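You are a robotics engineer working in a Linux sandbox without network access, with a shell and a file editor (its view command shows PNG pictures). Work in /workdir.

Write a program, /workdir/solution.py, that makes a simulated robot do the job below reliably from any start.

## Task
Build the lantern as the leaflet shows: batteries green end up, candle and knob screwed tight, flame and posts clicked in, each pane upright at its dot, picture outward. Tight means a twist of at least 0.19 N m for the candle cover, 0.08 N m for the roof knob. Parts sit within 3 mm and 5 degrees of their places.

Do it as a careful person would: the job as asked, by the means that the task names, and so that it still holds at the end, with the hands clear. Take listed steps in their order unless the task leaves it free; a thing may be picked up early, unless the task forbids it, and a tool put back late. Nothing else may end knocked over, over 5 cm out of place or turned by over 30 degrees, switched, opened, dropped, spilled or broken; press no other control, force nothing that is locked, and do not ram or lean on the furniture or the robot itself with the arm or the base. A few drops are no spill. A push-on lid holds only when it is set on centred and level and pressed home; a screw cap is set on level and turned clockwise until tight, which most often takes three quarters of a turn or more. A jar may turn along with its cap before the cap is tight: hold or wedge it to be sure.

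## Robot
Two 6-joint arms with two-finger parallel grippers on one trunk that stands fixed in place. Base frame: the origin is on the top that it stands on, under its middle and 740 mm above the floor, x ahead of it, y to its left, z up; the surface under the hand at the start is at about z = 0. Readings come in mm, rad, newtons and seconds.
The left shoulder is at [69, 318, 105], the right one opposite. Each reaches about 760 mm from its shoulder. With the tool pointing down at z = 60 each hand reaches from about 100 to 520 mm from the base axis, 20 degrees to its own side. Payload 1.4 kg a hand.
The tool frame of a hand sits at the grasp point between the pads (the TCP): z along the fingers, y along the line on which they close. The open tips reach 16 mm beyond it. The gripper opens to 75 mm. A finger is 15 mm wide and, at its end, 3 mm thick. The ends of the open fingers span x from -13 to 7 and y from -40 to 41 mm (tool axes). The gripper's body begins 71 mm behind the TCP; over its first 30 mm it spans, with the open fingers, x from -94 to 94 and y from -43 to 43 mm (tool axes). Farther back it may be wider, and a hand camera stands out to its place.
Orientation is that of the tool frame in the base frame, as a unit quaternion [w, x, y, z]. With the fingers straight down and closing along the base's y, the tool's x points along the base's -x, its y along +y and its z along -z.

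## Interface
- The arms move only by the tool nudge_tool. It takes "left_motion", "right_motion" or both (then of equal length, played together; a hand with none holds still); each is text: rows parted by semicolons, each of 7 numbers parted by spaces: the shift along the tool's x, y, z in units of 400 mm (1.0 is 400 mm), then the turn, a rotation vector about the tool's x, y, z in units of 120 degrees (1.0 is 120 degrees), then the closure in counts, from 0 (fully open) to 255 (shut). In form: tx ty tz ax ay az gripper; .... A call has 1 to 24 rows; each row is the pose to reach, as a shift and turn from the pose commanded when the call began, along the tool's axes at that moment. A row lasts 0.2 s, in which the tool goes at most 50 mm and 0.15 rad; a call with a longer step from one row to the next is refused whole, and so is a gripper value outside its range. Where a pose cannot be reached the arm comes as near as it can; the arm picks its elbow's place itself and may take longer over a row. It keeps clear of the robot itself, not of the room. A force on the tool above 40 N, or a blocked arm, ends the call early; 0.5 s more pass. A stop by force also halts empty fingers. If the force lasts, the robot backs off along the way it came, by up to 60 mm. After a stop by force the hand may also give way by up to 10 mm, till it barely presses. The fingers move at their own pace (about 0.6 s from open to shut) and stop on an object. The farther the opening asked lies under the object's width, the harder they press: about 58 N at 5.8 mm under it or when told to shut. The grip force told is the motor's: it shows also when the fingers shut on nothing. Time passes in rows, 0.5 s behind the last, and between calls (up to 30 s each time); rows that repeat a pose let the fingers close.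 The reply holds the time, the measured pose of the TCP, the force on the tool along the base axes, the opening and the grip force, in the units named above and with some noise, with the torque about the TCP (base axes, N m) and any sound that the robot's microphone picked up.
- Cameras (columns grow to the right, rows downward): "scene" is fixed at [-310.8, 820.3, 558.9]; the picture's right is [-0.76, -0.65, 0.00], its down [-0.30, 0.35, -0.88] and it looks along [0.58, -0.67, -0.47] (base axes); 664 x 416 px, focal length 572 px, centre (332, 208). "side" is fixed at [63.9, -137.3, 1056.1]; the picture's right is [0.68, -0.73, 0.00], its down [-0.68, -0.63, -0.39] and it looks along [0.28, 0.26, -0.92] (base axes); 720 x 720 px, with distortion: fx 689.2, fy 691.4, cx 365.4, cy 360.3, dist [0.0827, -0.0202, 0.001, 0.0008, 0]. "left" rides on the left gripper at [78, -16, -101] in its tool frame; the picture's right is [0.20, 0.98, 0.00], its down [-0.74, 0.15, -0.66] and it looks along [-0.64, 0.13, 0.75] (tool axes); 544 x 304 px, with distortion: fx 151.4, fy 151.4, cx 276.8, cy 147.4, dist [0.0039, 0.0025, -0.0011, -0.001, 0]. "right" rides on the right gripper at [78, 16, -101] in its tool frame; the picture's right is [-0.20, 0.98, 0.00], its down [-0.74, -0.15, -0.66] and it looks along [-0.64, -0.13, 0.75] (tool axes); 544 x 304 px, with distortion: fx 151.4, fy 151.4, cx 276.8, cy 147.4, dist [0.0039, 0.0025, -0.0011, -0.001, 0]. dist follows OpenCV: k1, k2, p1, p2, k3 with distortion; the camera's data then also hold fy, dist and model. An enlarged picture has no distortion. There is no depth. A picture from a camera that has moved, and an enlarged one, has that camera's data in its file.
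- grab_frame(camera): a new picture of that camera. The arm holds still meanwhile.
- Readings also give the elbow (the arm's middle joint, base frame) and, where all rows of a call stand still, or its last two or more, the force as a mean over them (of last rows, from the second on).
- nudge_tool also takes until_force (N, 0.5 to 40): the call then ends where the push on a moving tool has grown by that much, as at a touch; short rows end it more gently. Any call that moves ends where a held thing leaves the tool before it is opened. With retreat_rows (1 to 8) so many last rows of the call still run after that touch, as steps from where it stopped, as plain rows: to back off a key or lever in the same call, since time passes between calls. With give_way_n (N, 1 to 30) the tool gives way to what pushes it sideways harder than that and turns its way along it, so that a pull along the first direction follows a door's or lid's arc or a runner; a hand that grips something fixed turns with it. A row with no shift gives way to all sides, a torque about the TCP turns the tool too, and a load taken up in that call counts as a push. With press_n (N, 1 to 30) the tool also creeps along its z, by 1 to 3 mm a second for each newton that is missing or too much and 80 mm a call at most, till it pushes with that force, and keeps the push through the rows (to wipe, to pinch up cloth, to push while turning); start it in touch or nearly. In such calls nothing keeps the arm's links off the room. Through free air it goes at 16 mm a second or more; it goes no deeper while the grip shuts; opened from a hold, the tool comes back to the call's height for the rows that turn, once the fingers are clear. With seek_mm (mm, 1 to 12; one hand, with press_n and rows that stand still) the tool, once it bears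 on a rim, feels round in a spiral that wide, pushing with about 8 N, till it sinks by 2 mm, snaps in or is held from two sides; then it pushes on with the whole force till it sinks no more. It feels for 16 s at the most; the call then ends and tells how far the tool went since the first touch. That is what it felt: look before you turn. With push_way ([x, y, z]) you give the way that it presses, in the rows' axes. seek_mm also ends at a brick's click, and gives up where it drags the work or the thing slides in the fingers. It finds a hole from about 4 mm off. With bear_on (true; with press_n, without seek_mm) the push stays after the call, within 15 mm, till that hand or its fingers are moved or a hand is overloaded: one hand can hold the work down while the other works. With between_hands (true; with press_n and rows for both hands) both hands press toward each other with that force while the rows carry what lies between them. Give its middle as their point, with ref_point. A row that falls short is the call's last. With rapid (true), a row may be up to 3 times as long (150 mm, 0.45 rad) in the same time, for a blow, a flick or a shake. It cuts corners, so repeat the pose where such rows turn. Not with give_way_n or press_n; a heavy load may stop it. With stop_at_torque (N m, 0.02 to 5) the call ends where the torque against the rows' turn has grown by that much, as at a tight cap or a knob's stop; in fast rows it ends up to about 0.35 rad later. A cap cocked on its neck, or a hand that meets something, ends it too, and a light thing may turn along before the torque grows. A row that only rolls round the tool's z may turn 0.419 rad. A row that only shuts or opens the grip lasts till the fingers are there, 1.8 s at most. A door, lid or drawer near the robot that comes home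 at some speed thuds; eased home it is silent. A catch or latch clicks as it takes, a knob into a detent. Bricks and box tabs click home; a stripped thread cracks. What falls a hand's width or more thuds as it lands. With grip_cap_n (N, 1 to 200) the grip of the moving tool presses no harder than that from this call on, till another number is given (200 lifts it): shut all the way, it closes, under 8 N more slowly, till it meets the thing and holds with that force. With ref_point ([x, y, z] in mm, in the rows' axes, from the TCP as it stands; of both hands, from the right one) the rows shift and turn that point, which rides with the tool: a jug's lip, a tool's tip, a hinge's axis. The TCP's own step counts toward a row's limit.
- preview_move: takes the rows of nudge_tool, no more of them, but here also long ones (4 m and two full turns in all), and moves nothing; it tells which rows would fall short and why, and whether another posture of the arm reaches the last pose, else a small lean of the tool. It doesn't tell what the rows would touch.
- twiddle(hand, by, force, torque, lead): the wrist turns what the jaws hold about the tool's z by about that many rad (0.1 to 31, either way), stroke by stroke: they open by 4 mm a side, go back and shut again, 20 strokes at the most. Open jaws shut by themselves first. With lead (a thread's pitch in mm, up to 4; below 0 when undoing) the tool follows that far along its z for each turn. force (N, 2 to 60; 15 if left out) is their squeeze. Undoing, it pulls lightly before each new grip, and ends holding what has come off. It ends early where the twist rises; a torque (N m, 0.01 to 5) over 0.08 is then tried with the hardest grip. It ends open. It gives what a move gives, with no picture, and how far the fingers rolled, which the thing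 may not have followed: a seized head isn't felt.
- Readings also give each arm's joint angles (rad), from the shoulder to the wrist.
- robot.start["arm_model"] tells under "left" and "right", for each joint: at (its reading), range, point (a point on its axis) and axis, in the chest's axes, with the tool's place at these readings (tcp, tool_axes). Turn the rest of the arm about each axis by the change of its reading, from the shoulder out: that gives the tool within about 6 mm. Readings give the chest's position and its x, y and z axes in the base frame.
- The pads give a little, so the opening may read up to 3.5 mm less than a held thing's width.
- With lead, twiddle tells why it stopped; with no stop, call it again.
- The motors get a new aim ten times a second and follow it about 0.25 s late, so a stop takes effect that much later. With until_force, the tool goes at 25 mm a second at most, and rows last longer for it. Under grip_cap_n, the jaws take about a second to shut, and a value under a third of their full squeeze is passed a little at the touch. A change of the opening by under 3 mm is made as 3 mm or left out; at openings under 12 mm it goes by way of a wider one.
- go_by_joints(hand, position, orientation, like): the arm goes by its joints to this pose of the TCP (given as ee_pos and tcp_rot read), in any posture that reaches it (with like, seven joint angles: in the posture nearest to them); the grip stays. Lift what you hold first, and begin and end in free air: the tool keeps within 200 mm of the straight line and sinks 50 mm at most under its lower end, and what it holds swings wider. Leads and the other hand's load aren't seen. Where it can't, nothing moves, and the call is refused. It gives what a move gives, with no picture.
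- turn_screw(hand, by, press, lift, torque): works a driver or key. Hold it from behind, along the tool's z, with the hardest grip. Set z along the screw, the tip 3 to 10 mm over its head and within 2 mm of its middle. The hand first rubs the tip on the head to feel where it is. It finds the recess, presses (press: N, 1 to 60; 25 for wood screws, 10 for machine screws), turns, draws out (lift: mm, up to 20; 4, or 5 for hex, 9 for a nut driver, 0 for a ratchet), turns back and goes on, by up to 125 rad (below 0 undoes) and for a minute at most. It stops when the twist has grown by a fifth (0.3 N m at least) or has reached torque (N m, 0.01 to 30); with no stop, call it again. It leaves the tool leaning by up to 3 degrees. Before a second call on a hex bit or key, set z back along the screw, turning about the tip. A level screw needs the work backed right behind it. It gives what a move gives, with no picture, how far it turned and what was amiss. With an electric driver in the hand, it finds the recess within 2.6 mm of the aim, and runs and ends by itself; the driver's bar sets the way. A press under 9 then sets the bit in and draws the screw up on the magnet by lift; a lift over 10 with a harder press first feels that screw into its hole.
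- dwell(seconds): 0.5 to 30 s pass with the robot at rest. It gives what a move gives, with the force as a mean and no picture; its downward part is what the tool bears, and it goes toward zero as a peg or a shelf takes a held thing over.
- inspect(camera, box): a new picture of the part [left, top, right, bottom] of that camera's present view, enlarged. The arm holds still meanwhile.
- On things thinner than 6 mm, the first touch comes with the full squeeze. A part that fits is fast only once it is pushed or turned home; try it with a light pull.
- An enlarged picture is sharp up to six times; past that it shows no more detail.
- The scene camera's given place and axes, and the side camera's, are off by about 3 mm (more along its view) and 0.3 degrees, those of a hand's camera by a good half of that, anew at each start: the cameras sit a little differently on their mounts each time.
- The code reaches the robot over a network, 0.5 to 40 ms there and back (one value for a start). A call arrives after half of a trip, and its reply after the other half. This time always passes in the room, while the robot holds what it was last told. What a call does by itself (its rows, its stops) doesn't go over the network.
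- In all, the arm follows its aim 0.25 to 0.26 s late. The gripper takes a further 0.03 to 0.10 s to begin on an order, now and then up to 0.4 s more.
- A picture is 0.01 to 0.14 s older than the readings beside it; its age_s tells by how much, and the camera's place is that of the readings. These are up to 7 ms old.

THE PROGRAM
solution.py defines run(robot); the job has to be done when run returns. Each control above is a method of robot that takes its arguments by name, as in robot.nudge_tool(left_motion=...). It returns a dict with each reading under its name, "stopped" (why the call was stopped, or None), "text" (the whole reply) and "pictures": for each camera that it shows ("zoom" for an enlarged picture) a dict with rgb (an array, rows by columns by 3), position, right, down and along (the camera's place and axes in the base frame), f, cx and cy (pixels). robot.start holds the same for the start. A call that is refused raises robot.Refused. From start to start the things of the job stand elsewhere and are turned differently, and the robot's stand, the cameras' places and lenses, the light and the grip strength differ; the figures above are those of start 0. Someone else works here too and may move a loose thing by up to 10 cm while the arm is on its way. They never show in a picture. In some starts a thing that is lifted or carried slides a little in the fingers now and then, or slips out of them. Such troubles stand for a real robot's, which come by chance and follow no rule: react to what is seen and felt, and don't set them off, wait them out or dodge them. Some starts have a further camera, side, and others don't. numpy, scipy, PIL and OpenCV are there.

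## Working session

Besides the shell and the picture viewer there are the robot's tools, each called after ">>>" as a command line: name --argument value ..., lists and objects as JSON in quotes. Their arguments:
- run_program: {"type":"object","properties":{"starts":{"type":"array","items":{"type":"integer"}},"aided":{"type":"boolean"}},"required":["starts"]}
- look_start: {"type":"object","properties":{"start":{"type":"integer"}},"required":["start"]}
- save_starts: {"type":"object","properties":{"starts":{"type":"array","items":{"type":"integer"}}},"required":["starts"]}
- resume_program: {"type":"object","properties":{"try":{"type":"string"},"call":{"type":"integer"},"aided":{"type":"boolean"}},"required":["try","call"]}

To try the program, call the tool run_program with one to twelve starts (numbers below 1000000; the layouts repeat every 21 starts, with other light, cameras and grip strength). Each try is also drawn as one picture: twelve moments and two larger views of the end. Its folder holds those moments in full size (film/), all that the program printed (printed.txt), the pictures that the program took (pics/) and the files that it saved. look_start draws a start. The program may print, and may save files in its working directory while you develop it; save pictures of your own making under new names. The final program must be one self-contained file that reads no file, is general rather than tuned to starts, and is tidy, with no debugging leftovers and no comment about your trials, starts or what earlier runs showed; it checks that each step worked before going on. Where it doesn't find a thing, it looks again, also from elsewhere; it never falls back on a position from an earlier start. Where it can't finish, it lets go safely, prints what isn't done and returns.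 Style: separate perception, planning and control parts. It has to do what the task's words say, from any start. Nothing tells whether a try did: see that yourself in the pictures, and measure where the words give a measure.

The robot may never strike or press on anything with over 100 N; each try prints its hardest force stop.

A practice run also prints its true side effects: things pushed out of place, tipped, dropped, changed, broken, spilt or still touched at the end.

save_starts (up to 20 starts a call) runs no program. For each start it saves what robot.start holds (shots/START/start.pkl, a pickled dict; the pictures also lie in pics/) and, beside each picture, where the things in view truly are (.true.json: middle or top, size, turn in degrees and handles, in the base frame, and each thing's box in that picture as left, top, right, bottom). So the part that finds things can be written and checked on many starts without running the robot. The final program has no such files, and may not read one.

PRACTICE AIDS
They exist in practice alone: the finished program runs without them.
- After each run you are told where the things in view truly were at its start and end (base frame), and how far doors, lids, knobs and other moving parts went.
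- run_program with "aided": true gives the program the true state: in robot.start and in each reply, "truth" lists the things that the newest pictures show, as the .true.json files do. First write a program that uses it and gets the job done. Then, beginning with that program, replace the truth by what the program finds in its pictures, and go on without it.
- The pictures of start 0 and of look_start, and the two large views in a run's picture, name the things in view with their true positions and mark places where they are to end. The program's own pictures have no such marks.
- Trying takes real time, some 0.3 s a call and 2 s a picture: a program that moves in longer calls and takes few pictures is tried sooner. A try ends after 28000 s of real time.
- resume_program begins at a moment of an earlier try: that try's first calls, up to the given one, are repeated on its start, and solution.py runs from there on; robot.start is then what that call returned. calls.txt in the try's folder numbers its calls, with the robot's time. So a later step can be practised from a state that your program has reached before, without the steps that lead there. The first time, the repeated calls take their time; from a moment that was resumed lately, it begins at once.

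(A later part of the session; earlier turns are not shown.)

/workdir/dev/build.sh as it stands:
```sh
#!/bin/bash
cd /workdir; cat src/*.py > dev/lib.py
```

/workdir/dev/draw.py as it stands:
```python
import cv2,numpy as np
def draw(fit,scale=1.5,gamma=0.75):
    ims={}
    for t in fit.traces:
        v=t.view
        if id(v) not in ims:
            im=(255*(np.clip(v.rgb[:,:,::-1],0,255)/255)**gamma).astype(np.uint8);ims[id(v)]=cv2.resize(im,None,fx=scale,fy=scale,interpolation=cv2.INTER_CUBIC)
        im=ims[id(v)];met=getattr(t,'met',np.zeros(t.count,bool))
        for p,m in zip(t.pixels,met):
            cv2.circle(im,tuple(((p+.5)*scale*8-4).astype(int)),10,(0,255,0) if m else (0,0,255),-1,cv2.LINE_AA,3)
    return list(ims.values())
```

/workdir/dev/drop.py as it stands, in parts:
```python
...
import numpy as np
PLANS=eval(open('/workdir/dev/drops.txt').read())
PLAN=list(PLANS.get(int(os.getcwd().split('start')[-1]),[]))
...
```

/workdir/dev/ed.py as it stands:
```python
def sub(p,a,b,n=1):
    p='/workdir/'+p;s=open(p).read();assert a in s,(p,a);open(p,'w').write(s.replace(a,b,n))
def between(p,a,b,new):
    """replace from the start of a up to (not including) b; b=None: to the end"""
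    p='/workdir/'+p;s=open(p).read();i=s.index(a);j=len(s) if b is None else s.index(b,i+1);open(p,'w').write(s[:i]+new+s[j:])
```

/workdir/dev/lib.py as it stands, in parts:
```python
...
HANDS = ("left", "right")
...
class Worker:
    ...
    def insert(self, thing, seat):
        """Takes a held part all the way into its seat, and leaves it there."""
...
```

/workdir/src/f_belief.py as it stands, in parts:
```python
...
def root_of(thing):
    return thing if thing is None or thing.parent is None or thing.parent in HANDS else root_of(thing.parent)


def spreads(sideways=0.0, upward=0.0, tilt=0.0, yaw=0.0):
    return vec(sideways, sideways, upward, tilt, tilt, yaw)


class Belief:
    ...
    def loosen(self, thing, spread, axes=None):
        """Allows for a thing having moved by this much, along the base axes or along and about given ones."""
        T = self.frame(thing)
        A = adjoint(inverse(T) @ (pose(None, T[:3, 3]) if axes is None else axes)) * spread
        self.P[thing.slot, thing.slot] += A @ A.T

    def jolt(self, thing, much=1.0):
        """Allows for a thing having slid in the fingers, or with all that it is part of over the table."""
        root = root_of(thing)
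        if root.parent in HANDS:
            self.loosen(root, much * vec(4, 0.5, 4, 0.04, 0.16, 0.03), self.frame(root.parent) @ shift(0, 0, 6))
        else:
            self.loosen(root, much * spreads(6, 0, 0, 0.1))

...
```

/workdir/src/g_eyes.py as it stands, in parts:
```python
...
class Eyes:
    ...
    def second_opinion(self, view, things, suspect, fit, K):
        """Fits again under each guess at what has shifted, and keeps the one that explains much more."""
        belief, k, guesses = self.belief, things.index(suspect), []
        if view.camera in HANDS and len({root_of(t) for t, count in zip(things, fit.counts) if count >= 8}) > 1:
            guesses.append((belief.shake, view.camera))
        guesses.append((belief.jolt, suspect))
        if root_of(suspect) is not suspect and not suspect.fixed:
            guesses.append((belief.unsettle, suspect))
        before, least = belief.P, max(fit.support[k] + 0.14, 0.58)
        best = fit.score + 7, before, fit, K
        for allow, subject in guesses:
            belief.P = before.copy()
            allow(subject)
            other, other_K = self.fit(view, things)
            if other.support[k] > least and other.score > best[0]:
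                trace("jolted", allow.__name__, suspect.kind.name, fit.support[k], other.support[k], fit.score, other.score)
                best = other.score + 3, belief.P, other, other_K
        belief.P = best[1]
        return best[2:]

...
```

```bash
cd /workdir; ls; ls /tmp/w 2>/dev/null | head -30; grep -n "has_sunk" src/m_job.py; grep -n "FORCED" -A70 runs/043_start160/log.txt | cut -c1-200 | head -120; df -h /workdir | tail -1
```

```text
dev
log.txt
pics
runs
shots
solution.py
src
start0
view
a.txt
b.txt
c148.py
chi.py
chi2.py
d155.py
e1.py
e140.py
e2.py
e3.py
e4.py
e5.py
e6.py
e7.py
fl.py
g1.py
g2.py
k1.py
l8.py
l8b.py
log.txt
mem.py
mont.py
ms.py
p1.py
p2.py
p3.py
src_ctx9
tw.py
v.py
154:            if thing.parent is not None and not self.scout.behold(thing) and not self.has_sunk(thing, seat):
159:    def has_sunk(self, thing, seat):
398:     TROUBLE FORCED DROP ('giraffe', 'seat')
399-  c305 t239.5 nudge_tool left rows1  pos [222.1, 162.6, 236.6] F [0.5, 0.0, -0.4] M [-0.02, 0.03, 0.0] w 9.9 0.1  
400-  c306 t240.4 nudge_tool left rows1  pos [222.7, 161.8, 237.2] F [-0.2, 0.4, 1.6] M [0.04, 0.13, 0.06] w 1.9 57.1  
401-  c307 t241.3 nudge_tool left rows2  pos [222.3, 163.6, 236.9] F [-1.0, 0.6, 6.9] M [0.11, 0.17, 0.07] w 1.9 57.3  
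402-     jolted jolt giraffe pane 0.25925925925925924 0.6595744680851063 247.4829998346444 272.5786905007846
403-  v0308_094 left f223 giraffe pane:0.66 base:0.98 post:0.75 post:0.94 post:0.98 post:0.60 n [54, 95, 29, 65, 43, 15] chi 11.3
404-  v0309_095 right f501 giraffe pane:0.26 base:0.95 post:0.91 post:0.50 post:0.52 post:0.88 n [65, 108, 53, 20, 27, 52] chi 0.4
405-     aim [ 8.83 12.55]
406-  c310 t244.2 nudge_tool left rows7  pos [224.1, 168.3, 233.2] F [-2.6, 1.2, 11.2] M [0.18, 0.12, 0.2] w 1.9 57.0  
407-  v0311_096 left f234 giraffe pane:0.65 base:0.99 post:0.90 post:0.91 post:0.89 post:0.42 n [51, 81, 40, 65, 38, 12] chi 16.0
408-  v0312_097 right f516 giraffe pane:0.27 base:0.93 post:0.92 post:0.53 post:0.68 post:0.96 n [64, 110, 53, 16, 27, 54] chi 0.5
409-     aim [9.63 8.82]
410-  c313 t246.8 nudge_tool left rows6  pos [225.6, 166.8, 233.0] F [-4.4, 3.3, 9.7] M [0.17, -0.14, 0.14] w 1.9 57.4  
411-  v0314_098 left f234 giraffe pane:0.63 base:0.99 post:0.98 post:0.89 post:0.89 post:0.50 n [51, 87, 41, 65, 37, 12] chi 2.6
412-     jolted shake post 0.06666666666666667 0.6666666666666666 217.8887873987892 241.7672949659216
413-  v0315_099 right f519 giraffe pane:0.20 base:0.94 post:0.92 post:0.67 post:0.59 post:0.96 n [64, 110, 53, 15, 27, 54] chi 0.5
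414-     aim [9.53 8.5 ]
415-  c316 t249.4 nudge_tool left rows6  pos [225.8, 167.1, 233.0] F [-1.3, 2.2, 10.7] M [0.23, 0.02, 0.12] w 1.9 57.1  
416-  v0317_100 left f234 giraffe pane:0.61 base:1.00 post:0.88 post:0.91 post:0.95 post:0.50 n [51, 88, 43, 65, 38, 12] chi 1.2
417-  v0318_101 right f523 giraffe pane:0.25 base:0.95 post:0.94 post:0.73 post:0.56 post:0.94 n [64, 107, 53, 15, 26, 52] chi 0.1
418-     aim [9.57 8.38]
419-  c319 t251.9 nudge_tool left rows6  pos [225.5, 166.4, 233.0] F [-2.6, 2.5, 11.6] M [0.26, -0.01, 0.09] w 1.9 56.9  
420-  v0320_102 left f234 giraffe pane:0.59 base:1.00 post:0.91 post:0.91 post:0.89 post:0.50 n [51, 87, 44, 65, 38, 12] chi 0.8
421-  v0321_103 right f523 giraffe pane:0.28 base:0.94 post:0.92 post:0.53 post:0.56 post:0.96 n [64, 107, 53, 15, 25, 52] chi 0.1
422-     aim [9.85 8.04]
423-  c322 t254.4 nudge_tool left rows6  pos [225.3, 166.4, 233.0] F [0.5, 2.8, 11.8] M [0.27, 0.03, 0.03] w 1.9 57.3  
424-     TROUBLE giraffe pane Trouble('the giraffe pane cannot be brought over its seat')
425-aim:2574 < aim:28 < enter:2580 < insert:2639 < advance:3023 < complete:2972
426-=== CP 322 t254 real330 cpu30 trouble
427-  c323 t255.5 nudge_tool left rows3  pos [226.8, 166.0, 244.4] F [0.1, 1.0, -2.3] M [0.01, 0.0, -0.03] w 1.9 56.6  
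428-  c324 t258.9 nudge_tool right rows14  pos [252.3, -298.0, 314.3] F [0.2, 0.8, -3.6] M [0.02, -0.05, 0.0] w 75.0 0.0  
429-  c325 t259.6 nudge_tool left rows1  pos [224.5, 160.9, 236.3] F [1.2, -0.9, 2.0] M [0.01, -0.06, 0.03] w 1.9 57.1  
430-  v0326_104 left f236 giraffe pane:0.69 base:0.98 post:0.33 post:0.95 post:0.89 post:0.46 n [49, 98, 57, 65, 38, 13] chi 5.2
431-  c327 t263.4 nudge_tool right rows14  pos [230.8, 24.5, 174.9] F [4.3, -1.0, 2.0] M [-0.03, 0.03, 0.01] w 75.0 0.1  
432-  v0328_105 right f510 giraffe pane:0.22 base:0.91 post:0.61 post:0.47 post:0.50 post:0.75 n [64, 111, 50, 18, 26, 53] chi 0.3
433-  c329 t264.8 nudge_tool left rows2  pos [224.9, 160.7, 232.0] F [1.5, 0.2, 2.4] M [0.01, -0.01, -0.01] w 1.9 57.1  
434-  v0330_106 left f238 giraffe pane:0.69 base:0.99 post:0.46 post:0.92 post:0.92 post:0.70 n [49, 84, 57, 65, 37, 10] chi 0.3
435-  v0331_107 right f513 giraffe pane:0.28 base:0.78 post:0.64 post:0.42 post:0.48 post:0.77 n [61, 123, 44, 12, 23, 56] chi 1.5
436-     aim [8.5  4.43]
437-  c332 t267.2 nudge_tool left rows6  pos [218.4, 163.5, 232.8] F [2.1, -1.0, 2.9] M [0.0, 0.02, -0.02] w 1.9 56.9  
438-  v0333_108 left f236 giraffe pane:0.69 base:0.91 post:0.43 post:0.92 post:0.23 post:0.22 n [49, 85, 60, 64, 39, 18] chi 32.2
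439-     jolted shake post 0.1111111111111111 0.7407407407407407 75.80497192259068 155.043450393646
440-     jolted jolt post 0.1111111111111111 0.7407407407407407 75.80497192259068 197.6600898380394
441-  v0334_109 right f510 giraffe pane:0.27 base:0.82 post:0.47 post:0.64 post:0.32 post:0.74 n [65, 120, 55, 19, 25, 54] chi 0.6
442-     aim [9.85 6.63]
443-  c335 t270.1 nudge_tool left rows7  pos [210.5, 162.6, 231.2] F [3.3, 0.2, 2.7] M [-0.06, -0.1, -0.01] w 1.9 56.7  
444-     jolted shake post 0.1794871794871795 1.0 187.2957166332933 241.4352705534657
445-  v0336_110 left f238 giraffe pane:0.69 base:0.99 post:0.37 post:0.94 post:1.00 post:0.56 n [49, 85, 60, 64, 39, 16] chi 10.3
446-     jolted jolt post 0.0 0.6153846153846154 49.82396696568842 206.44378970162572
447-  v0337_111 right f501 giraffe pane:0.19 base:0.83 post:0.49 post:0.82 post:0.22 post:0.70 n [63, 128, 46, 10, 23, 56] chi 1.6
448-     aim [17.34  3.98]
449-  c338 t274.1 nudge_tool left rows12  pos [195.3, 164.5, 230.1] F [2.1, -0.2, 3.3] M [0.0, -0.03, -0.02] w 1.9 57.1  
450-     jolted shake post 0.045454545454545456 1.0 177.15658928224832 218.01602081646305
451-  v0339_112 left f238 giraffe pane:0.64 base:0.99 post:0.37 post:0.92 post:0.89 post:0.05 n [47, 74, 60, 64, 39, 22] chi 11.8
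452-  v0340_113 right f495 giraffe pane:0.29 base:0.13 post:0.45 post:0.12 post:0.00 post:0.21 n [60, 136, 47, 16, 23, 56] chi 0.1
453-     aim [10.05  2.53]
454-  c341 t277.1 nudge_tool left rows7  pos [188.2, 165.7, 229.5] F [2.1, -0.8, 3.6] M [-0.07, -0.03, -0.01] w 1.9 57.0  
455-     jolted shake post 0.0 1.0 153.66965823542827 211.30043998277935
456-     jolted jolt post 0.0 0.6666666666666666 153.66965823542827 216.59432162981827
457-  v0342_114 left f240 giraffe pane:0.60 base:0.99 post:0.38 post:0.92 post:0.95 post:0.00 n [47, 75, 61, 64, 39, 22] chi 1.8
458-  v0343_115 right f498 giraffe pane:0.11 base:0.10 post:0.58 post:0.05 post:0.00 post:0.11 n [62, 143, 45, 21, 23, 55] chi 0.7
459-     aim [10.45  2.04]
460-  c344 t280.3 nudge_tool left rows8  pos [178.9, 170.1, 230.9] F [1.8, -0.6, 1.6] M [0.0, 0.01, -0.02] w 1.9 56.9  
461-     TROUBLE giraffe pane Trouble('the giraffe pane cannot be brought over its seat')
462-aim:2574 < aim:28 < enter:2580 < insert:2639 < advance:3023 < complete:2972
463-=== CP 344 t280 real378 cpu36 trouble
464-  c345 t281.7 nudge_tool left rows4  pos [173.4, 174.0, 251.6] F [0.7, 2.2, -4.6] M [-0.03, -0.07, -0.06] w 1.9 56.5  
465-     plan giraffe pane [('slide', 2.3), ('insert', 25.2)]
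466-  c346 t285.2 nudge_tool right rows14  pos [252.2, -301.5, 314.2] F [-0.9, -2.4, -3.1] M [0.0, -0.07, 0.07] w 75.0 0.1  
467-  c347 t286.2 nudge_tool left rows2  pos [175.5, 173.3, 235.8] F [1.1, 1.4, -2.5] M [-0.06, -0.04, -0.04] w 1.9 56.0  
468-     jolted shake post 0.025 0.8461538461538461 162.7802516788295 216.4868253005642
/dev/vda        252G  7.1G   75G   9% /
```

```bash
cd /workdir && cat src/f_belief.py | sed -n 95,228p; cat src/e_fit.py | sed -n 95,230p
```

```text
            for q in ([approach[hand]] if approach and hand in approach else []) + [joints_of(hand, reading)]:
                self._turn_joints(hand, q)
            self.features[hand] = self._features(hand, self.q[hand])
            self.opening[hand] = float(reading[hand + "_width"])
            for side, finger in self.fingers[hand].items():
                finger.local = shift(0, side * self.opening[hand] / 2, 0)

    def _turn_joints(self, hand, q):
        moved = np.abs(q - self.q[hand])
        self.q[hand], self.lash[hand] = q, self._lash(hand, q)
        for row, fade in self.FADES.items():
            at = self.joint_slots[hand].start + 6 * row + np.arange(6)
            kept = np.exp(-(moved + min(moved.max(), 0.004)) / fade)
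            self.x[at] *= kept
            self.P[at] *= kept[:, None]
            self.P[:, at] *= kept
            self.P[at, at] += (1 - kept ** 2) * self.JOINT_SPREADS[row] ** 2

    def _lash(self, hand, q):
        """To which side each joint's play is taken up after a move to this read posture, from -1 to 1."""
        play = np.maximum(-self.x[self.joint_slots[hand]][18:24], 0.001)
        return np.clip(self.lash[hand] + (q - self.q[hand]) / play, -1, 1)

    def _features(self, hand, q, kept=(1.0, 1.0)):
        torque = joint_screws(arm_foot(hand), q)[1]
        terms = np.ones(6), torque, np.tanh(torque / 0.05), self._lash(hand, q), np.ones(6) * kept[0], np.ones(6) * kept[1]
        return np.hstack([np.diag(term) for term in terms])

    def joint_error(self, hand, q=None):
        """True less read angles: now, or as expected in another read posture."""
        features = self.features[hand]
        if q is not None:
            features = self._features(hand, q, [np.exp(-np.abs(q - self.q[hand]) / fade) for fade in self.FADES.values()])
        return features @ self.x[self.joint_slots[hand]]

    def posture(self, hand):
        return self.q[hand] + self.joint_error(hand)

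    def reading_for(self, hand, posture):
        """The reading at which the arm will truly have this posture."""
        q = posture - self.joint_error(hand)
        for _ in range(4):
            q = posture - self.joint_error(hand, q)
        return q

    def frame(self, node, x=None):
        """The pose of a thing or of a hand's tool in the base frame, for this state."""
        x = self.x if x is None else x
        if node is None:
            return np.eye(4)
        if node in HANDS:
            return tool_pose(self.frame(self.feet[node], x), self.q[node] + self.features[node] @ x[self.joint_slots[node]])
        return self.frame(node.parent, x) @ node.local @ nudge_of(x[node.slot])

    def foot(self, hand):
        return self.frame(self.feet[hand])

    def held(self, hand):
        return next((thing for thing in self.things if thing.parent == hand), None)

    def _slope(self, node):
        """How the node's frame moves with the state, as twists in the base frame."""
        if node is None:
            return np.zeros((6, len(self.x)))
        if node in HANDS:
            J = self._slope(self.feet[node])
            J[:, self.joint_slots[node]] = joint_screws(self.foot(node), self.posture(node))[0] @ self.features[node]
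        else:
            J = self._slope(node.parent)
            J[:, node.slot] = adjoint(self.frame(node))
        return J

    def slope(self, node, other, at):
        """How the node moves against the other with the state, as twists in the frame at."""
        return adjoint(inverse(at)) @ (self._slope(node) - self._slope(other))

    def doubt(self, node, other, point):
        """The spread of a point of the node against the other, along the base axes and about them."""
        G = self.slope(node, other, shift(*point))
        return np.sqrt(np.maximum(np.diag(G @ self.P @ G.T), 0))

    def put(self, thing, T, spread, parent=None, axes=None):
        """Forgets where a thing was; it is now at T, with this spread along the given axes."""
        thing.parent, thing.local = parent, inverse(self.frame(parent)) @ T
        self.x[thing.slot], self.P[thing.slot], self.P[:, thing.slot] = 0, 0, 0
        self.loosen(thing, spread, axes)

    def loosen(self, thing, spread, axes=None):
        """Allows for a thing having moved by this much, along the base axes or along and about given ones."""
        T = self.frame(thing)
        A = adjoint(inverse(T) @ (pose(None, T[:3, 3]) if axes is None else axes)) * spread
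        self.P[thing.slot, thing.slot] += A @ A.T

    def jolt(self, thing, much=1.0):
        """Allows for a thing having slid in the fingers, or with all that it is part of over the table."""
        root = root_of(thing)
        if root.parent in HANDS:
            self.loosen(root, much * vec(4, 0.5, 4, 0.04, 0.16, 0.03), self.frame(root.parent) @ shift(0, 0, 6))
        else:
            self.loosen(root, much * spreads(6, 0, 0, 0.1))

    def unsettle(self, thing):
        """Allows for a thing leaning in its seat."""
        self.loosen(thing, spreads(0.8, 2, 0.09, 0.05))

    def shake(self, hand):
        """Allows for an arm being off by more than usual in this posture."""
        at = self.joint_slots[hand].start + 24 + np.arange(6)
        self.P[at, at] += 0.012 ** 2

    def turn(self, thing, T):
        """Counts a thing's own axes as turned by T."""
        A = adjoint(inverse(T))
        thing.local = thing.local @ T
        self.P[thing.slot] = A @ self.P[thing.slot]
        self.P[:, thing.slot] = self.P[:, thing.slot] @ A.T

    def pin(self, thing, other, axes, spread):
        """Takes in that a thing's pose against the other is right within this spread (infinite where unknown)."""
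        known = np.isfinite(spread)
        G = self.slope(thing, other, axes)[known]
        K = np.linalg.solve(G @ self.P @ G.T + np.diag(spread[known] ** 2), G @ self.P).T
        self.correct(0, K @ G @ self.P)

    def correct(self, change, gain):
        self.x = self.x + change
        self.P = self.P - (gain + gain.T) / 2
        for thing in self.things:
            thing.local, self.x[thing.slot] = thing.local @ nudge_of(self.x[thing.slot]), 0

    def balls(self, hand):
        """The balls that fill an arm as it stands."""
        centres, radii = arm_balls(self.foot(hand), self.posture(hand)[None], hand_balls(hand, self.opening[hand]))
        return centres[0], radii
        self.view, self.T = view, T
        rows = shape.edges(inverse(T)[:3, 3])
        points = apply(T, rows[:, 0:3])
        pixels = view.project(points)
        ahead = view.project(points + 0.1 * rows[:, 3:6] @ T[:3, :3].T) - pixels
        inward = view.project(points + 0.1 * rows[:, 6:9] @ T[:3, :3].T) - pixels
        normal = unit(ahead) @ np.array([[0, 1.0], [-1, 0]])
        normal *= -np.sign((normal * inward).sum(1))[:, None]
        keep = view.inside(pixels, 3) & (np.linalg.norm(ahead, axis=1) * points[:, 2] > 0.012 * view.focal[0])
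        keep[keep] = ~hidden(points[keep], [(T, shape.solids, -0.35)] + bodies, balls)
        self.local, self.pixels, self.normal = rows[keep, 0:3], pixels[keep], normal[keep]
        self.inner, self.outer = rows[keep, 9].astype(int), rows[keep, 10].astype(int)
        self.count = int(keep.sum())
        self.scale = view.focal[0] / np.maximum(points[keep, 2], 1.0)

    def moved(self, T):
        """How far each edge moves across itself, in pixels, if the shape has this pose."""
        return ((self.view.project(apply(T, self.local)) - self.pixels) * self.normal).sum(1)

    def search(self, reach):
        """Finds the likeliest edges within this many pixels across each sample."""
        view = self.view
        step = max(1.0, reach / 28)
        half = int(reach / step) + 4
        offsets = np.arange(-half, half + 1) * step
        line = self.pixels[:, None] + offsets[None, :, None] * self.normal[:, None]
        side = (self.normal @ np.array([[0, 1.0], [-1, 0]]))[:, None] * 1.2 * step
        image = view.rgb if step < 1.5 else cv2.GaussianBlur(view.rgb, (0, 0), 0.45 * step)
        rgb = (sample(image, line) + sample(image, line + side) + sample(image, line - side)) / 3
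        slope = np.linalg.norm(rgb[:, 2:] - rgb[:, :-2], axis=-1)
        before = view.tones((rgb[:, 1:-5] + rgb[:, 0:-6]) / 2)
        after = view.tones((rgb[:, 5:-1] + rgb[:, 6:]) / 2)
        low, mid, high = slope[:, 1:-3], slope[:, 2:-2], slope[:, 3:-1]
        contrast = np.linalg.norm((before - after) * vec(1.0, 1.8, 1.5), axis=-1)
        inner, outer = self.inner[:, None], self.outer[:, None]
        suits = likeness(before, inner) * (0.25 + 0.75 * likeness(after, outer))
        suits *= 1 - 0.6 * likeness(after, inner) / (likeness(after, inner) + likeness(before, inner) + 1e-6)
        merit = (mid >= low) * (mid > high) * suits * contrast ** 2 / (contrast ** 2 + 0.03) * mid / (mid + 6)
        merit *= view.inside(line[:, 3:-3], 1)
        best = np.argsort(-merit, axis=1)[:, :self.CHOICES]
        low, mid, high = (np.take_along_axis(a, best, 1) for a in (low, mid, high))
        fraction = np.clip(0.5 * (low - high) / np.minimum(low - 2 * mid + high, -1e-6), -0.5, 0.5)
        self.found = offsets[3:-3][best] + fraction * step
        self.merit = np.take_along_axis(merit, best, 1)
        self.step = step


class Fit:
    """Fits standardised unknowns, which start at zero with unit spread, to the edges in pictures.

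    places(x) gives, for each sight (view, shape), the shape's pose in the camera's frame;
    screens(x) gives, for each sight, the bodies and the balls that may hide it.
    """

    STRAY = 0.06

    def __init__(self, sights, places, screens, size):
        self.sights, self.places, self.screens = sights, places, screens
        self.x, self.cov = np.zeros(size), np.eye(size)
        rng = np.random.default_rng(1)
        for stage in range(5):
            if not self._trace():
                break
            spread = np.sqrt(((self.J @ self.cov) * self.J).sum(1))
            reach = float(np.clip(2.8 * np.percentile(spread, 85), 5, 110))
            self._search(reach)
            last = reach <= 5
            starts = np.zeros((1, size))
            if not last:
                draws = rng.standard_normal((60 if stage else 160, size)) @ np.linalg.cholesky(self.cov).T
                starts = np.vstack([starts, draws * rng.uniform(0.4, 1.5, (len(draws), 1))])
            self._settle(starts, max(reach / 7, 1.2), max(reach / 30, 0.7), last)
            if last and stage:
                break
        self._judge()

    def _trace(self):
        places, screens = self.places(self.x), self.screens(self.x)
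        self.traces = [Trace(view, shape, T, *hide) for (view, shape), T, hide in zip(self.sights, places, screens)]
        self.live = [k for k, t in enumerate(self.traces) if t.count >= 3]
        if not self.live:
            return False
        columns = []
        for axis in np.eye(len(self.x)):
            moved = self.places(self.x + 1e-3 * axis)
            columns.append(np.concatenate([self.traces[k].moved(moved[k]) for k in self.live]) * 1e3)
        self.J = np.column_stack(columns)
        return True

    def _search(self, reach):
        traces = [self.traces[k] for k in self.live]
        for trace in traces:
            trace.search(reach)
        self.found = np.vstack([t.found for t in traces])
        self.merit = np.vstack([t.merit for t in traces])
        self.noise = np.concatenate([np.hypot(1.2 * t.step, 0.45 * t.scale) for t in traces])

    def _shares(self, moves, width):
        miss = self.found[None] - moves[:, :, None]
        weight = self.merit * np.exp(-0.5 * np.minimum((miss / width) ** 2, 60))
        total = weight.sum(-1) + self.STRAY
        return weight / total[..., None], total

    def _settle(self, steps, wide, narrow, last):
        J, eye = self.J, np.eye(len(self.x))
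        for k, width in enumerate(np.geomspace(wide, narrow, 8)):
            shares, total = self._shares(steps @ J.T, width)
            if k in (2, 5, 7):
                merit = np.log(total).sum(1) * 0.25 - 0.5 * ((steps + self.x) ** 2).sum(1)
                keep = np.argsort(-merit)[:{2: 30, 5: 6, 7: 1}[k]]
                steps, shares = steps[keep], shares[keep]
            trust = 1 / np.maximum(self.noise, 1.5 * width) ** 2
            weights = shares.sum(-1) * trust
            H = (J.T[None] * weights[:, None, :]) @ J + eye
            pull = ((shares * self.found).sum(-1) * trust) @ J - self.x
            steps = np.linalg.solve(H, pull[..., None])[..., 0]
        self.x = self.x + steps[0]
        self.cov = np.linalg.inv(H[0] if last else (H[0] - eye) / 3 + eye)
        self.moves = J @ steps[0]

    def _judge(self):
        """For each sight: how many samples it has, the share of them that met an edge, and that share by the edges' merit.

        The score counts the samples that met an edge, less something for unlikely unknowns.
        """
        self.counts = [t.count for t in self.traces]
        self.support, self.quality = [0.0] * len(self.traces), [0.0] * len(self.traces)
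        at = 0
        for k in self.live:
            t = self.traces[k]
            miss = np.abs(t.found - self.moves[at:at + t.count, None])
            merit = (t.merit * (miss < np.maximum(1.2, 0.4 * t.scale)[:, None])).max(1)
            t.met = merit > self.STRAY
            self.support[k], self.quality[k] = float(t.met.mean()), float(np.minimum(merit / 0.3, 1).mean())
            at += t.count
        self.score = np.dot(self.support, self.counts) - 0.25 * self.x @ self.x
```

```bash
cd /workdir; cat dev/harness.py
```

```text
"""dev: logging wrappers, checkpoints"""
import os,pickle,time,sys,copy
import numpy as np,cv2
import lib
from draw import draw
np.set_printoptions(precision=2,suppress=True,linewidth=220)
LOG=open('log.txt','a');T0=time.time()
def log(*a):
    print(*a,file=LOG);LOG.flush()
class Wrap:
    calls=0;sim=0
    def __init__(s,r,n=0): s.r=r;s.start=r.start;s.Refused=r.Refused;Wrap.calls=n;s.truth=None
    def __getattr__(s,name):
        f=getattr(s.r,name)
        def g(**k):
            Wrap.calls+=1
            out=f(**k)
            if out.get('truth'): s.truth=out['truth']
            if 'time_s' in out: Wrap.sim=out['time_s']
            if name not in('inspect','grab_frame'):
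                h=k.get('hand') or ('left' if 'left_motion' in k else 'right');rows=k.get(h+'_motion','').count(';')+1
                txt=' | '.join(l for l in out['text'].split('\n') if l.strip() and not l.startswith(('stops so far','left_','right_','time_s','chest','left joints','right joints')))
                log(f"  c{Wrap.calls} t{Wrap.sim:.1f} {name} {h} rows{rows}",{a:b for a,b in k.items() if a not in('left_motion','right_motion','hand','position','orientation')} or '','pos',out[h+'_ee_pos'],'F',out[h+'_force'],'M',out[h+'_ft_torque'],'w',out[h+'_width'],out[h+'_grip_force'],'STOP '+out['stopped'] if out['stopped'] else '',txt[:400])
            return out
        return g
lib.trace=lambda *a:log('    ',*[np.array(x) if isinstance(x,tuple) else x for x in a])
KEEP=[];SAVE={'views':False,'pics':True}
_fit=lib.Eyes.fit;_study=lib.Eyes.study;N=[0];FITS=[]
def fit(self,view,things):
    f,K=_fit(self,view,things);FITS.append((f,list(things)));return f,K
def study(self,view,things,*a,**k):
    FITS.clear();out=_study(self,view,things,*a,**k)
    if FITS:
        N[0]+=1;f,th=FITS[-1];name=f'{Wrap.calls:04d}_{N[0]:03d}'
        log(f'  v{name} {view.camera} f{view.focal[0]:.0f}',' '.join(f'{t.kind.name}:{s:.2f}' for t,s in out.items()),'n',FITS[0][0].counts,'chi %.1f'%(f.x@f.x))
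        if SAVE['pics']:
            os.makedirs('dbg',exist_ok=True);ims=[draw(g,1.3)[0] for g in([FITS[0][0]])];cv2.imwrite(f'dbg/{name}.jpg',ims[0])
        if SAVE['views']:
            os.makedirs('views',exist_ok=True);f,th=FITS[0];v=copy.copy(view);v.rgb=v.rgb.astype(np.uint8)
            pickle.dump((v,[(t.kind.name,T,s,c,sc) for t,T,s,c,sc in zip(th,f.places(f.x),f.support,f.counts,f.screens(f.x))]),open(f'views/{name}.pkl','wb'))
    return out
lib.Eyes.fit=fit;lib.Eyes.study=study

# ---- checkpoints
import io
def _kinds():
    K={k.name:k for k in vars(lib).values() if isinstance(k,lib.Kind)};K.update({k.name:k for k in lib.PANES.values()})
    K.update({f'finger{s}':k for s,k in lib.FINGER_KINDS.items()});return K
class _P(pickle.Pickler):
    def persistent_id(s,o):
        if isinstance(o,lib.Kind): return next(n for n,k in s.K.items() if k is o)
        if isinstance(o,Wrap): return '#robot'
class _U(pickle.Unpickler):
    def persistent_load(s,n): return s.robot if n=='#robot' else s.K[n]
def checkpoint(state,label):
    os.makedirs('cp',exist_ok=True)
    with open(f'cp/{Wrap.calls}.pkl','wb') as f:
        p=_P(f);p.K=_kinds();p.dump(state)
    log(f'=== CP {Wrap.calls} t{Wrap.sim:.0f} real{time.time()-T0:.0f} cpu{time.process_time():.0f} {label}')
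def load(path,robot=None):
    u=_U(open(path,'rb'));u.K=_kinds();u.robot=robot;return u.load()
def resumed(robot):
    """state from dev/resume.txt ('run call') if this is a resumed try"""
    if robot.start.get('time_s',1)==0: return None
    run,call=open('/workdir/dev/resume.txt').read().split()[:2];Wrap.calls=int(call)
    log('RESUMED',run,call);return load(f'/workdir/runs/{run}/cp/{call}.pkl',robot)
_play=lib.Arms.play
def play(self,hand,aims,*a,**k):
    out=_play(self,hand,aims,*a,**k);F=lib.arm_foot(hand)
    LAG.append((hand,self.aim[hand]-self.belief.q[hand]));return out
LAG=[];lib.Arms.play=play
```

```bash
cd /workdir && python - <<'E'
import sys; sys.path.insert(0,'dev')
from ed import *
sub('src/f_belief.py','''    def unsettle(self, thing):''','''    def sink(self, thing):
        """Allows for a held thing having slid far down between the fingers."""
        self.jolt(thing, 0.5)
        self.loosen(thing, spreads(0, 14, 0, 0))

    def unsettle(self, thing):''')
sub('src/g_eyes.py','''        if root_of(suspect) is not suspect and not suspect.fixed:
''','''        if suspect.parent in HANDS:
            guesses.append((belief.sink, suspect))
        elif root_of(suspect) is not suspect and not suspect.fixed:
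''')
open('dev/drops.txt','w').write("""{
 160:['post','giraffe',('giraffe','seat')],
 162:['post','giraffe',('giraffe','seat')],
 164:['post','giraffe',('giraffe','seat'),('post','seat')],
 163:['post','giraffe',('giraffe','seat'),('post','seat')],
}""")
E
grep -n "def spreads" -A4 src/*.py; grep -n "def root_of" -A6 src/*.py; dev/build.sh; python dev/final.py; cmp solution.py dev/drop.py
```

```text
src/f_belief.py:20:def spreads(sideways=0.0, upward=0.0, tilt=0.0, yaw=0.0):
src/f_belief.py-21-    return vec(sideways, sideways, upward, tilt, tilt, yaw)
src/f_belief.py-22-
src/f_belief.py-23-
src/f_belief.py-24-class Belief:
src/f_belief.py:16:def root_of(thing):
src/f_belief.py-17-    return thing if thing is None or thing.parent is None or thing.parent in HANDS else root_of(thing.parent)
src/f_belief.py-18-
src/f_belief.py-19-
src/f_belief.py-20-def spreads(sideways=0.0, upward=0.0, tilt=0.0, yaw=0.0):
src/f_belief.py-21-    return vec(sideways, sideways, upward, tilt, tilt, yaw)
src/f_belief.py-22-
unused global _ 191
unused global _ 192
3102 lines; longest 140 ; over 140: 0
```

>>> run_program --starts '[160,162,163,164]'

```text
start 160: the program ran to its end; ended at 279 s after 345 calls; force stops 0; side effects: none; picture: runs/044_start160/film.png
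truly, at the start (base frame, mm): lantern base middle [236.0, 214.0, 19.0], turned -90.0 degrees; battery middle [47.0, -68.0, 25.0], turned 154.0 degrees; battery middle [82.0, -73.0, 25.0], turned 91.0 degrees; battery middle [305.0, 115.0, 25.0], turned 82.0 degrees; giraffe pane middle [256.0, 389.0, 60.0], turned -64.0 degrees; fish pane middle [278.0, 534.0, 60.0], turned -64.0 degrees; flower pane middle [207.0, 498.0, 60.0], turned -64.0 degrees; butterfly pane middle [331.0, 426.0, 60.0], turned -64.0 degrees; top frame middle [371.0, -89.0, 22.0], turned -83.0 degrees; lantern roof middle [411.0, 125.0, 35.0], turned -82.0 degrees; candle cover middle [104.0, 73.0, 31.0], turned -58.0 degrees; flame tip middle [409.0, 7.0, 6.0], turned 21.0 degrees; lantern post middle [427.0, 481.0, 71.0], turned -85.0 degrees; lantern post middle [431.0, 429.0, 71.0], turned -85.0 degrees; lantern post middle [436.0, 377.0, 71.0], turned -85.0 degrees; lantern post middle [440.0, 325.0, 71.0], turned -85.0 degrees
truly, at the end (base frame, mm): lantern base middle [236.0, 210.0, 19.0], turned -32.0 degrees; battery middle [47.0, -68.0, 25.0], turned 154.0 degrees; battery middle [82.0, -73.0, 25.0], turned 91.0 degrees; battery middle [305.0, 115.0, 25.0], turned 82.0 degrees; giraffe pane middle [203.0, 168.0, 164.0], turned -40.0 degrees; fish pane middle [278.0, 534.0, 60.0], turned -64.0 degrees; flower pane middle [207.0, 499.0, 60.0], turned -64.0 degrees; butterfly pane middle [331.0, 426.0, 60.0], turned -64.0 degrees; top frame middle [371.0, -89.0, 22.0], turned -83.0 degrees; lantern roof middle [411.0, 125.0, 35.0], turned -82.0 degrees; candle cover middle [104.0, 73.0, 31.0], turned -58.0 degrees; flame tip middle [409.0, 7.0, 6.0], turned 21.0 degrees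; lantern post middle [170.0, 195.0, 77.0], turned -32.0 degrees; lantern post middle [221.0, 277.0, 77.0], turned -33.0 degrees; lantern post middle [302.0, 225.0, 77.0], turned -32.0 degrees; lantern post middle [251.0, 144.0, 77.0], turned -122.0 degrees
Not done: giraffe pane and the steps after it (the giraffe pane has fallen and cannot be taken up).

start 162: the program ran to its end; ended at 468 s after 523 calls; force stops 0; side effects: none; picture: runs/044_start162/film.png
truly, at the start (base frame, mm): lantern base middle [292.0, -66.0, 19.0], turned -82.0 degrees; battery middle [186.0, -44.0, 25.0], turned 56.0 degrees; battery middle [128.0, -321.0, 25.0], turned 118.0 degrees; battery middle [406.0, -243.0, 25.0], turned -41.0 degrees; giraffe pane middle [188.0, 114.0, 60.0], turned -88.0 degrees; fish pane middle [267.0, 237.0, 60.0], turned -88.0 degrees; flower pane middle [187.0, 234.0, 60.0], turned -88.0 degrees; butterfly pane middle [272.0, 117.0, 60.0], turned -88.0 degrees; top frame middle [495.0, -358.0, 22.0], turned -96.0 degrees; lantern roof middle [471.0, -85.0, 35.0], turned -5.0 degrees; candle cover middle [464.0, -242.0, 31.0], turned -94.0 degrees; flame tip middle [376.0, -285.0, 6.0], turned 170.0 degrees; lantern post middle [471.0, 195.0, 71.0], turned -103.0 degrees; lantern post middle [460.0, 144.0, 71.0], turned -103.0 degrees; lantern post middle [449.0, 94.0, 71.0], turned -103.0 degrees; lantern post middle [437.0, 43.0, 71.0], turned -103.0 degrees
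truly, at the end (base frame, mm): lantern base middle [298.0, -40.0, 19.0], turned -100.0 degrees; battery middle [186.0, -44.0, 25.0], turned 56.0 degrees; battery middle [128.0, -321.0, 25.0], turned 118.0 degrees; battery middle [406.0, -243.0, 25.0], turned -41.0 degrees; giraffe pane middle [251.0, -31.0, 79.0], turned -100.0 degrees; fish pane middle [278.0, 236.0, 59.0], turned -89.0 degrees; flower pane middle [198.0, 235.0, 59.0], turned -89.0 degrees; butterfly pane middle [278.0, 116.0, 59.0], turned -89.0 degrees; top frame middle [495.0, -358.0, 22.0], turned -96.0 degrees; lantern roof middle [471.0, -85.0, 35.0], turned -5.0 degrees; candle cover middle [464.0, -242.0, 31.0], turned -94.0 degrees; flame tip middle [376.0, -285.0, 6.0], turned 170.0 degrees; lantern post middle [242.0, -78.0, 77.0], turned 169.0 degrees; lantern post middle [336.0, -96.0, 77.0], turned 169.0 degrees; lantern post middle [354.0, -1.0, 77.0], turned 169.0 degrees; lantern post middle [259.0, 16.0, 77.0], turned 171.0 degrees
The lantern is built.

start 163: the program ran to its end; ended at 305 s after 366 calls; force stops 0; side effects: none; picture: runs/044_start163/film.png
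truly, at the start (base frame, mm): lantern base middle [322.0, 164.0, 19.0], turned -93.0 degrees; battery middle [179.0, 200.0, 25.0], turned 152.0 degrees; battery middle [127.0, 3.0, 25.0], turned -159.0 degrees; battery middle [200.0, 92.0, 25.0], turned 157.0 degrees; giraffe pane middle [233.0, 397.0, 60.0], turned -110.0 degrees; fish pane middle [353.0, 482.0, 60.0], turned -110.0 degrees; flower pane middle [278.0, 509.0, 60.0], turned -110.0 degrees; butterfly pane middle [313.0, 369.0, 60.0], turned -110.0 degrees; top frame middle [472.0, -82.0, 22.0], turned -96.0 degrees; lantern roof middle [479.0, 105.0, 35.0], turned -90.0 degrees; candle cover middle [340.0, 44.0, 31.0], turned -95.0 degrees; flame tip middle [359.0, -41.0, 6.0], turned 90.0 degrees; lantern post middle [508.0, 551.0, 71.0], turned -98.0 degrees; lantern post middle [501.0, 499.0, 71.0], turned -98.0 degrees; lantern post middle [493.0, 448.0, 71.0], turned -98.0 degrees; lantern post middle [486.0, 396.0, 71.0], turned -98.0 degrees
truly, at the end (base frame, mm): lantern base middle [300.0, 175.0, 19.0], turned 178.0 degrees; battery middle [179.0, 200.0, 25.0], turned 152.0 degrees; battery middle [127.0, 3.0, 25.0], turned -159.0 degrees; battery middle [200.0, 92.0, 25.0], turned 157.0 degrees; giraffe pane middle [301.0, 223.0, 79.0], turned 178.0 degrees; fish pane middle [353.0, 482.0, 60.0], turned -110.0 degrees; flower pane middle [278.0, 509.0, 60.0], turned -110.0 degrees; butterfly pane middle [313.0, 369.0, 60.0], turned -110.0 degrees; top frame middle [472.0, -82.0, 22.0], turned -96.0 degrees; lantern roof middle [479.0, 105.0, 35.0], turned -90.0 degrees; candle cover middle [340.0, 44.0, 31.0], turned -95.0 degrees; flame tip middle [359.0, -41.0, 6.0], turned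 90.0 degrees; lantern post middle [349.0, 222.0, 77.0], turned 178.0 degrees; lantern post middle [346.0, 126.0, 77.0], turned 178.0 degrees; lantern post middle [250.0, 129.0, 77.0], turned 178.0 degrees; lantern post middle [253.0, 225.0, 77.0], turned 179.0 degrees
The lantern is built.

start 164: the program ran to its end; ended at 577 s after 673 calls; force stops 0; side effects: none; picture: runs/044_start164/film.png
truly, at the start (base frame, mm): lantern base middle [307.0, -181.0, 19.0], turned 178.0 degrees; battery middle [466.0, -164.0, 25.0], turned -97.0 degrees; battery middle [470.0, -94.0, 25.0], turned 32.0 degrees; battery middle [287.0, -67.0, 25.0], turned -88.0 degrees; giraffe pane middle [242.0, 15.0, 60.0], turned -66.0 degrees; fish pane middle [270.0, 159.0, 60.0], turned -66.0 degrees; flower pane middle [197.0, 127.0, 60.0], turned -66.0 degrees; butterfly pane middle [319.0, 50.0, 60.0], turned -66.0 degrees; top frame middle [474.0, -472.0, 22.0], turned -110.0 degrees; lantern roof middle [473.0, -270.0, 35.0], turned -80.0 degrees; candle cover middle [187.0, -542.0, 31.0], turned 32.0 degrees; flame tip middle [253.0, -580.0, 6.0], turned -130.0 degrees; lantern post middle [466.0, 217.0, 71.0], turned -111.0 degrees; lantern post middle [448.0, 168.0, 71.0], turned -111.0 degrees; lantern post middle [430.0, 119.0, 71.0], turned -111.0 degrees; lantern post middle [411.0, 71.0, 71.0], turned -111.0 degrees
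truly, at the end (base frame, mm): lantern base middle [356.0, -144.0, 19.0], turned -169.0 degrees; battery middle [466.0, -164.0, 25.0], turned -97.0 degrees; battery middle [470.0, -94.0, 25.0], turned 32.0 degrees; battery middle [287.0, -67.0, 25.0], turned -88.0 degrees; giraffe pane middle [242.0, 15.0, 60.0], turned -66.0 degrees; fish pane middle [270.0, 159.0, 60.0], turned -66.0 degrees; flower pane middle [197.0, 127.0, 60.0], turned -66.0 degrees; butterfly pane middle [319.0, 50.0, 60.0], turned -66.0 degrees; top frame middle [474.0, -472.0, 22.0], turned -110.0 degrees; lantern roof middle [491.0, -272.0, 35.0], turned -107.0 degrees; candle cover middle [187.0, -542.0, 31.0], turned 32.0 degrees; flame tip middle [253.0, -580.0, 6.0], turned -130.0 degrees; lantern post middle [300.0, -105.0, 77.0], turned -170.0 degrees; lantern post middle [325.0, -173.0, 32.0], turned -151.0 degrees; lantern post middle [412.0, -182.0, 77.0], turned -167.0 degrees; lantern post middle [318.0, -200.0, 77.0], turned -170.0 degrees
Not done: post 4 and the steps after it (no way to bring the post 4 to its seat).
```

```bash
cd /workdir && for s in 160 162 163; do echo == $s; grep -n "FORCED DROP ('gir" -A400 runs/044_start$s/log.txt | grep -v "nudge_tool\|sight \|bearings" | cut -c1-150 | head -45; done
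```

```text
== 160
401:     TROUBLE FORCED DROP ('giraffe', 'seat')
405-feel_loads:2241 < play:2231 < play:69 < set_opening:2343 < drop:11 < aim:27 < enter:2587 < insert:2646 < advance:3030 < complete:2979
406-=== CP 311 t254 real380 cpu45 trouble
435-  v0337_098 left f223 giraffe pane:0.00 base:1.00 n [14, 56] chi 0.1
438-  v0340_099 left f392 giraffe pane:0.00 base:1.00 n [18, 8] chi 0.2
441-  v0343_100 left f220 giraffe pane:0.39 base:0.29 n [18, 21] chi 0.3
442-     TROUBLE giraffe pane Trouble('the giraffe pane has fallen and cannot be taken up')
443-recover:2897 < mend:3070 < mend:13 < complete:2974
444-=== CP 343 t276 real401 cpu48 trouble
446-supply:2993 < options:3012 < advance:3042 < complete:2979
447-=== CP 343 t276 real401 cpu48 trouble
448-     TROUBLE giraffe pane Trouble('the giraffe pane has fallen and cannot be taken up')
449-recover:2897 < mend:3067 < mend:13 < complete:2974
450-=== CP 343 t276 real401 cpu48 trouble
452-supply:2993 < options:3012 < advance:3042 < complete:2979
453-=== CP 343 t276 real401 cpu48 trouble
454-     TROUBLE giraffe pane Trouble('the giraffe pane has fallen and cannot be taken up')
455-recover:2897 < mend:3067 < mend:13 < complete:2974
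456-=== CP 343 t276 real401 cpu48 trouble
458-supply:2993 < options:3012 < advance:3042 < complete:2979
459-=== CP 343 t276 real401 cpu48 trouble
460-     TROUBLE giraffe pane Trouble('the giraffe pane has fallen and cannot be taken up')
463-=== END t279 c345 real403 cpu48
== 162
480:     TROUBLE FORCED DROP ('giraffe', 'seat')
484-     jolted jolt giraffe pane 0.34545454545454546 0.65 209.7557571347177 218.99120969567915
485-  v0342_114 left f236 giraffe pane:0.65 base:0.96 post:0.75 post:0.97 post:0.94 n [55, 52, 48, 65, 34, 0] chi 8.6
486-  v0343_115 right f447 giraffe pane:0.18 post:0.94 post:1.00 post:0.38 post:0.69 n [50, 1, 33, 12, 21, 13] chi 1.0
487-     aim [14.37  7.06]
489-  v0345_116 left f229 giraffe pane:0.67 base:0.96 post:0.57 post:0.94 post:0.97 n [49, 49, 68, 65, 31, 0] chi 0.9
490-  v0346_117 right f464 giraffe pane:0.23 post:0.94 post:0.38 post:0.92 n [52, 1, 33, 6, 21, 13] chi 0.8
491-     aim [13.14  6.57]
493-  v0348_118 left f242 giraffe pane:0.65 base:0.93 post:0.54 post:0.97 post:0.90 n [49, 46, 68, 64, 31, 0] chi 1.7
494-  v0349_119 right f471 giraffe pane:0.22 post:0.85 post:0.32 post:0.92 n [51, 1, 33, 4, 19, 12] chi 2.6
495-     aim [12.48  6.56]
497-  v0351_120 left f242 giraffe pane:0.69 base:0.95 post:0.54 post:0.97 post:0.90 n [49, 43, 68, 64, 30, 0] chi 0.8
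498-  v0352_121 right f467 giraffe pane:0.28 post:0.82 post:0.21 post:0.92 n [51, 1, 33, 6, 19, 13] chi 2.3
499-     aim [12.48  6.48]
501-  v0354_122 left f243 giraffe pane:0.68 base:0.98 post:0.54 post:0.94 post:0.77 n [47, 41, 67, 64, 30, 0] chi 0.7
502-  v0355_123 right f464 giraffe pane:0.25 post:0.27 post:0.00 post:0.23 n [52, 1, 33, 7, 21, 13] chi 0.1
503-     aim [11.95  6.55]
505-     TROUBLE giraffe pane Trouble('the giraffe pane cannot be brought over its seat')
506-aim:2581 < aim:28 < enter:2587 < insert:2646 < advance:3030 < complete:2979
507-=== CP 356 t304 real497 cpu52 trouble
511-  v0360_124 left f247 giraffe pane:0.65 base:1.00 post:0.21 post:0.94 post:0.94 n [46, 48, 56, 64, 32, 0] chi 1.9
513-  v0362_125 right f449 giraffe pane:0.23 post:0.88 post:1.00 post:0.58 post:0.33 n [43, 0, 33, 12, 19, 13] chi 4.6
515-  v0364_126 left f246 giraffe pane:0.69 base:1.00 post:0.45 post:0.92 post:0.96 n [45, 40, 55, 64, 25, 0] chi 0.5
516-  v0365_127 right f449 giraffe pane:0.21 post:0.85 post:1.00 post:0.53 post:0.31 n [47, 0, 33, 12, 17, 13] chi 1.5
517-     aim [3.32 7.25]
519-  v0367_128 left f245 giraffe pane:0.70 base:0.98 post:0.44 post:0.94 post:1.00 n [43, 41, 55, 64, 24, 0] chi 0.3
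520-  v0368_129 right f453 giraffe pane:0.26 post:0.94 post:1.00 post:0.53 post:0.31 n [46, 0, 31, 10, 17, 13] chi 0.3
521-     aim [3.03 6.81]
523-  v0370_130 left f246 giraffe pane:0.74 base:0.97 post:0.55 post:0.95 post:0.95 n [39, 33, 53, 64, 19, 0] chi 0.9
524-  v0371_131 right f458 giraffe pane:0.28 post:0.83 post:1.00 post:0.41 post:0.40 n [47, 1, 27, 8, 17, 11] chi 0.2
525-     aim [4.72 5.63]
527-  v0373_132 left f247 giraffe pane:0.72 base:0.97 post:0.45 post:0.94 post:0.90 n [39, 36, 55, 64, 21, 0] chi 0.3
528-  v0374_133 right f458 giraffe pane:0.27 post:0.39 post:1.00 post:0.18 post:0.00 n [46, 0, 32, 8, 17, 11] chi 0.2
529-     aim [3.18 5.55]
531-  v0376_134 left f247 giraffe pane:0.77 base:0.97 post:0.48 post:0.94 post:0.76 n [39, 34, 54, 64, 21, 0] chi 0.3
532-  v0377_135 right f457 giraffe pane:0.22 post:0.33 post:1.00 post:0.24 post:0.00 n [45, 0, 33, 9, 17, 13] chi 0.3
533-     aim [2.74 5.9 ]
535-  v0379_136 left f246 giraffe pane:0.76 base:1.00 post:0.44 post:0.97 post:0.83 n [38, 28, 54, 64, 12, 0] chi 0.9
536-  v0380_137 right f482 giraffe pane:0.28 post:0.45 post:0.00 post:0.62 n [45, 1, 23, 0, 9, 8] chi 8.3
537-     down 0 [8.37 1.48]
539-  v0382_138 left f244 giraffe pane:0.74 base:1.00 post:0.48 post:0.97 post:0.87 n [38, 33, 54, 64, 23, 0] chi 0.6
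540-  v0383_139 right f449 giraffe pane:0.26 post:0.52 post:1.00 post:0.27 post:0.00 n [47, 1, 33, 12, 10, 9] chi 2.3
541-     aim [2.78 5.38]
543-  v0385_140 left f245 giraffe pane:0.71 base:1.00 post:0.42 post:0.95 post:0.91 n [38, 29, 53, 64, 22, 0] chi 0.9
544-  v0386_141 right f447 giraffe pane:0.20 post:0.64 post:1.00 post:0.27 post:0.44 n [46, 1, 33, 13, 11, 9] chi 2.6
== 163
453:     TROUBLE FORCED DROP ('giraffe', 'seat')
457-feel_loads:2241 < play:2231 < play:69 < set_opening:2343 < drop:11 < aim:27 < enter:2587 < insert:2646 < advance:3030 < complete:2979
458-=== CP 342 t290 real421 cpu49 trouble
474-  v0365_116 left f231 giraffe pane:0.86 base:0.96 n [28, 143] chi 0.3
475-     DONE giraffe pane [0.21 0.45]
476-=== t302 c365 real438 cpu51 giraffe pane
478-=== END t305 c366 real440 cpu51
```

```bash
cd /workdir && python - <<'E'
import cv2,numpy as np,glob
fs=[glob.glob(f'runs/044_start162/dbg/{n}_*.jpg')[0] for n in ('0342','0343','0364','0365')]
ims=[cv2.imread(f) for f in fs];h=min(i.shape[0] for i in ims);w=min(i.shape[1] for i in ims)
ims=[i[:h,:w] for i in ims]
cv2.imwrite('view/m.png',np.vstack([np.hstack(ims[:2]),np.hstack(ims[2:])]))
E
```

```text
(no output)
```

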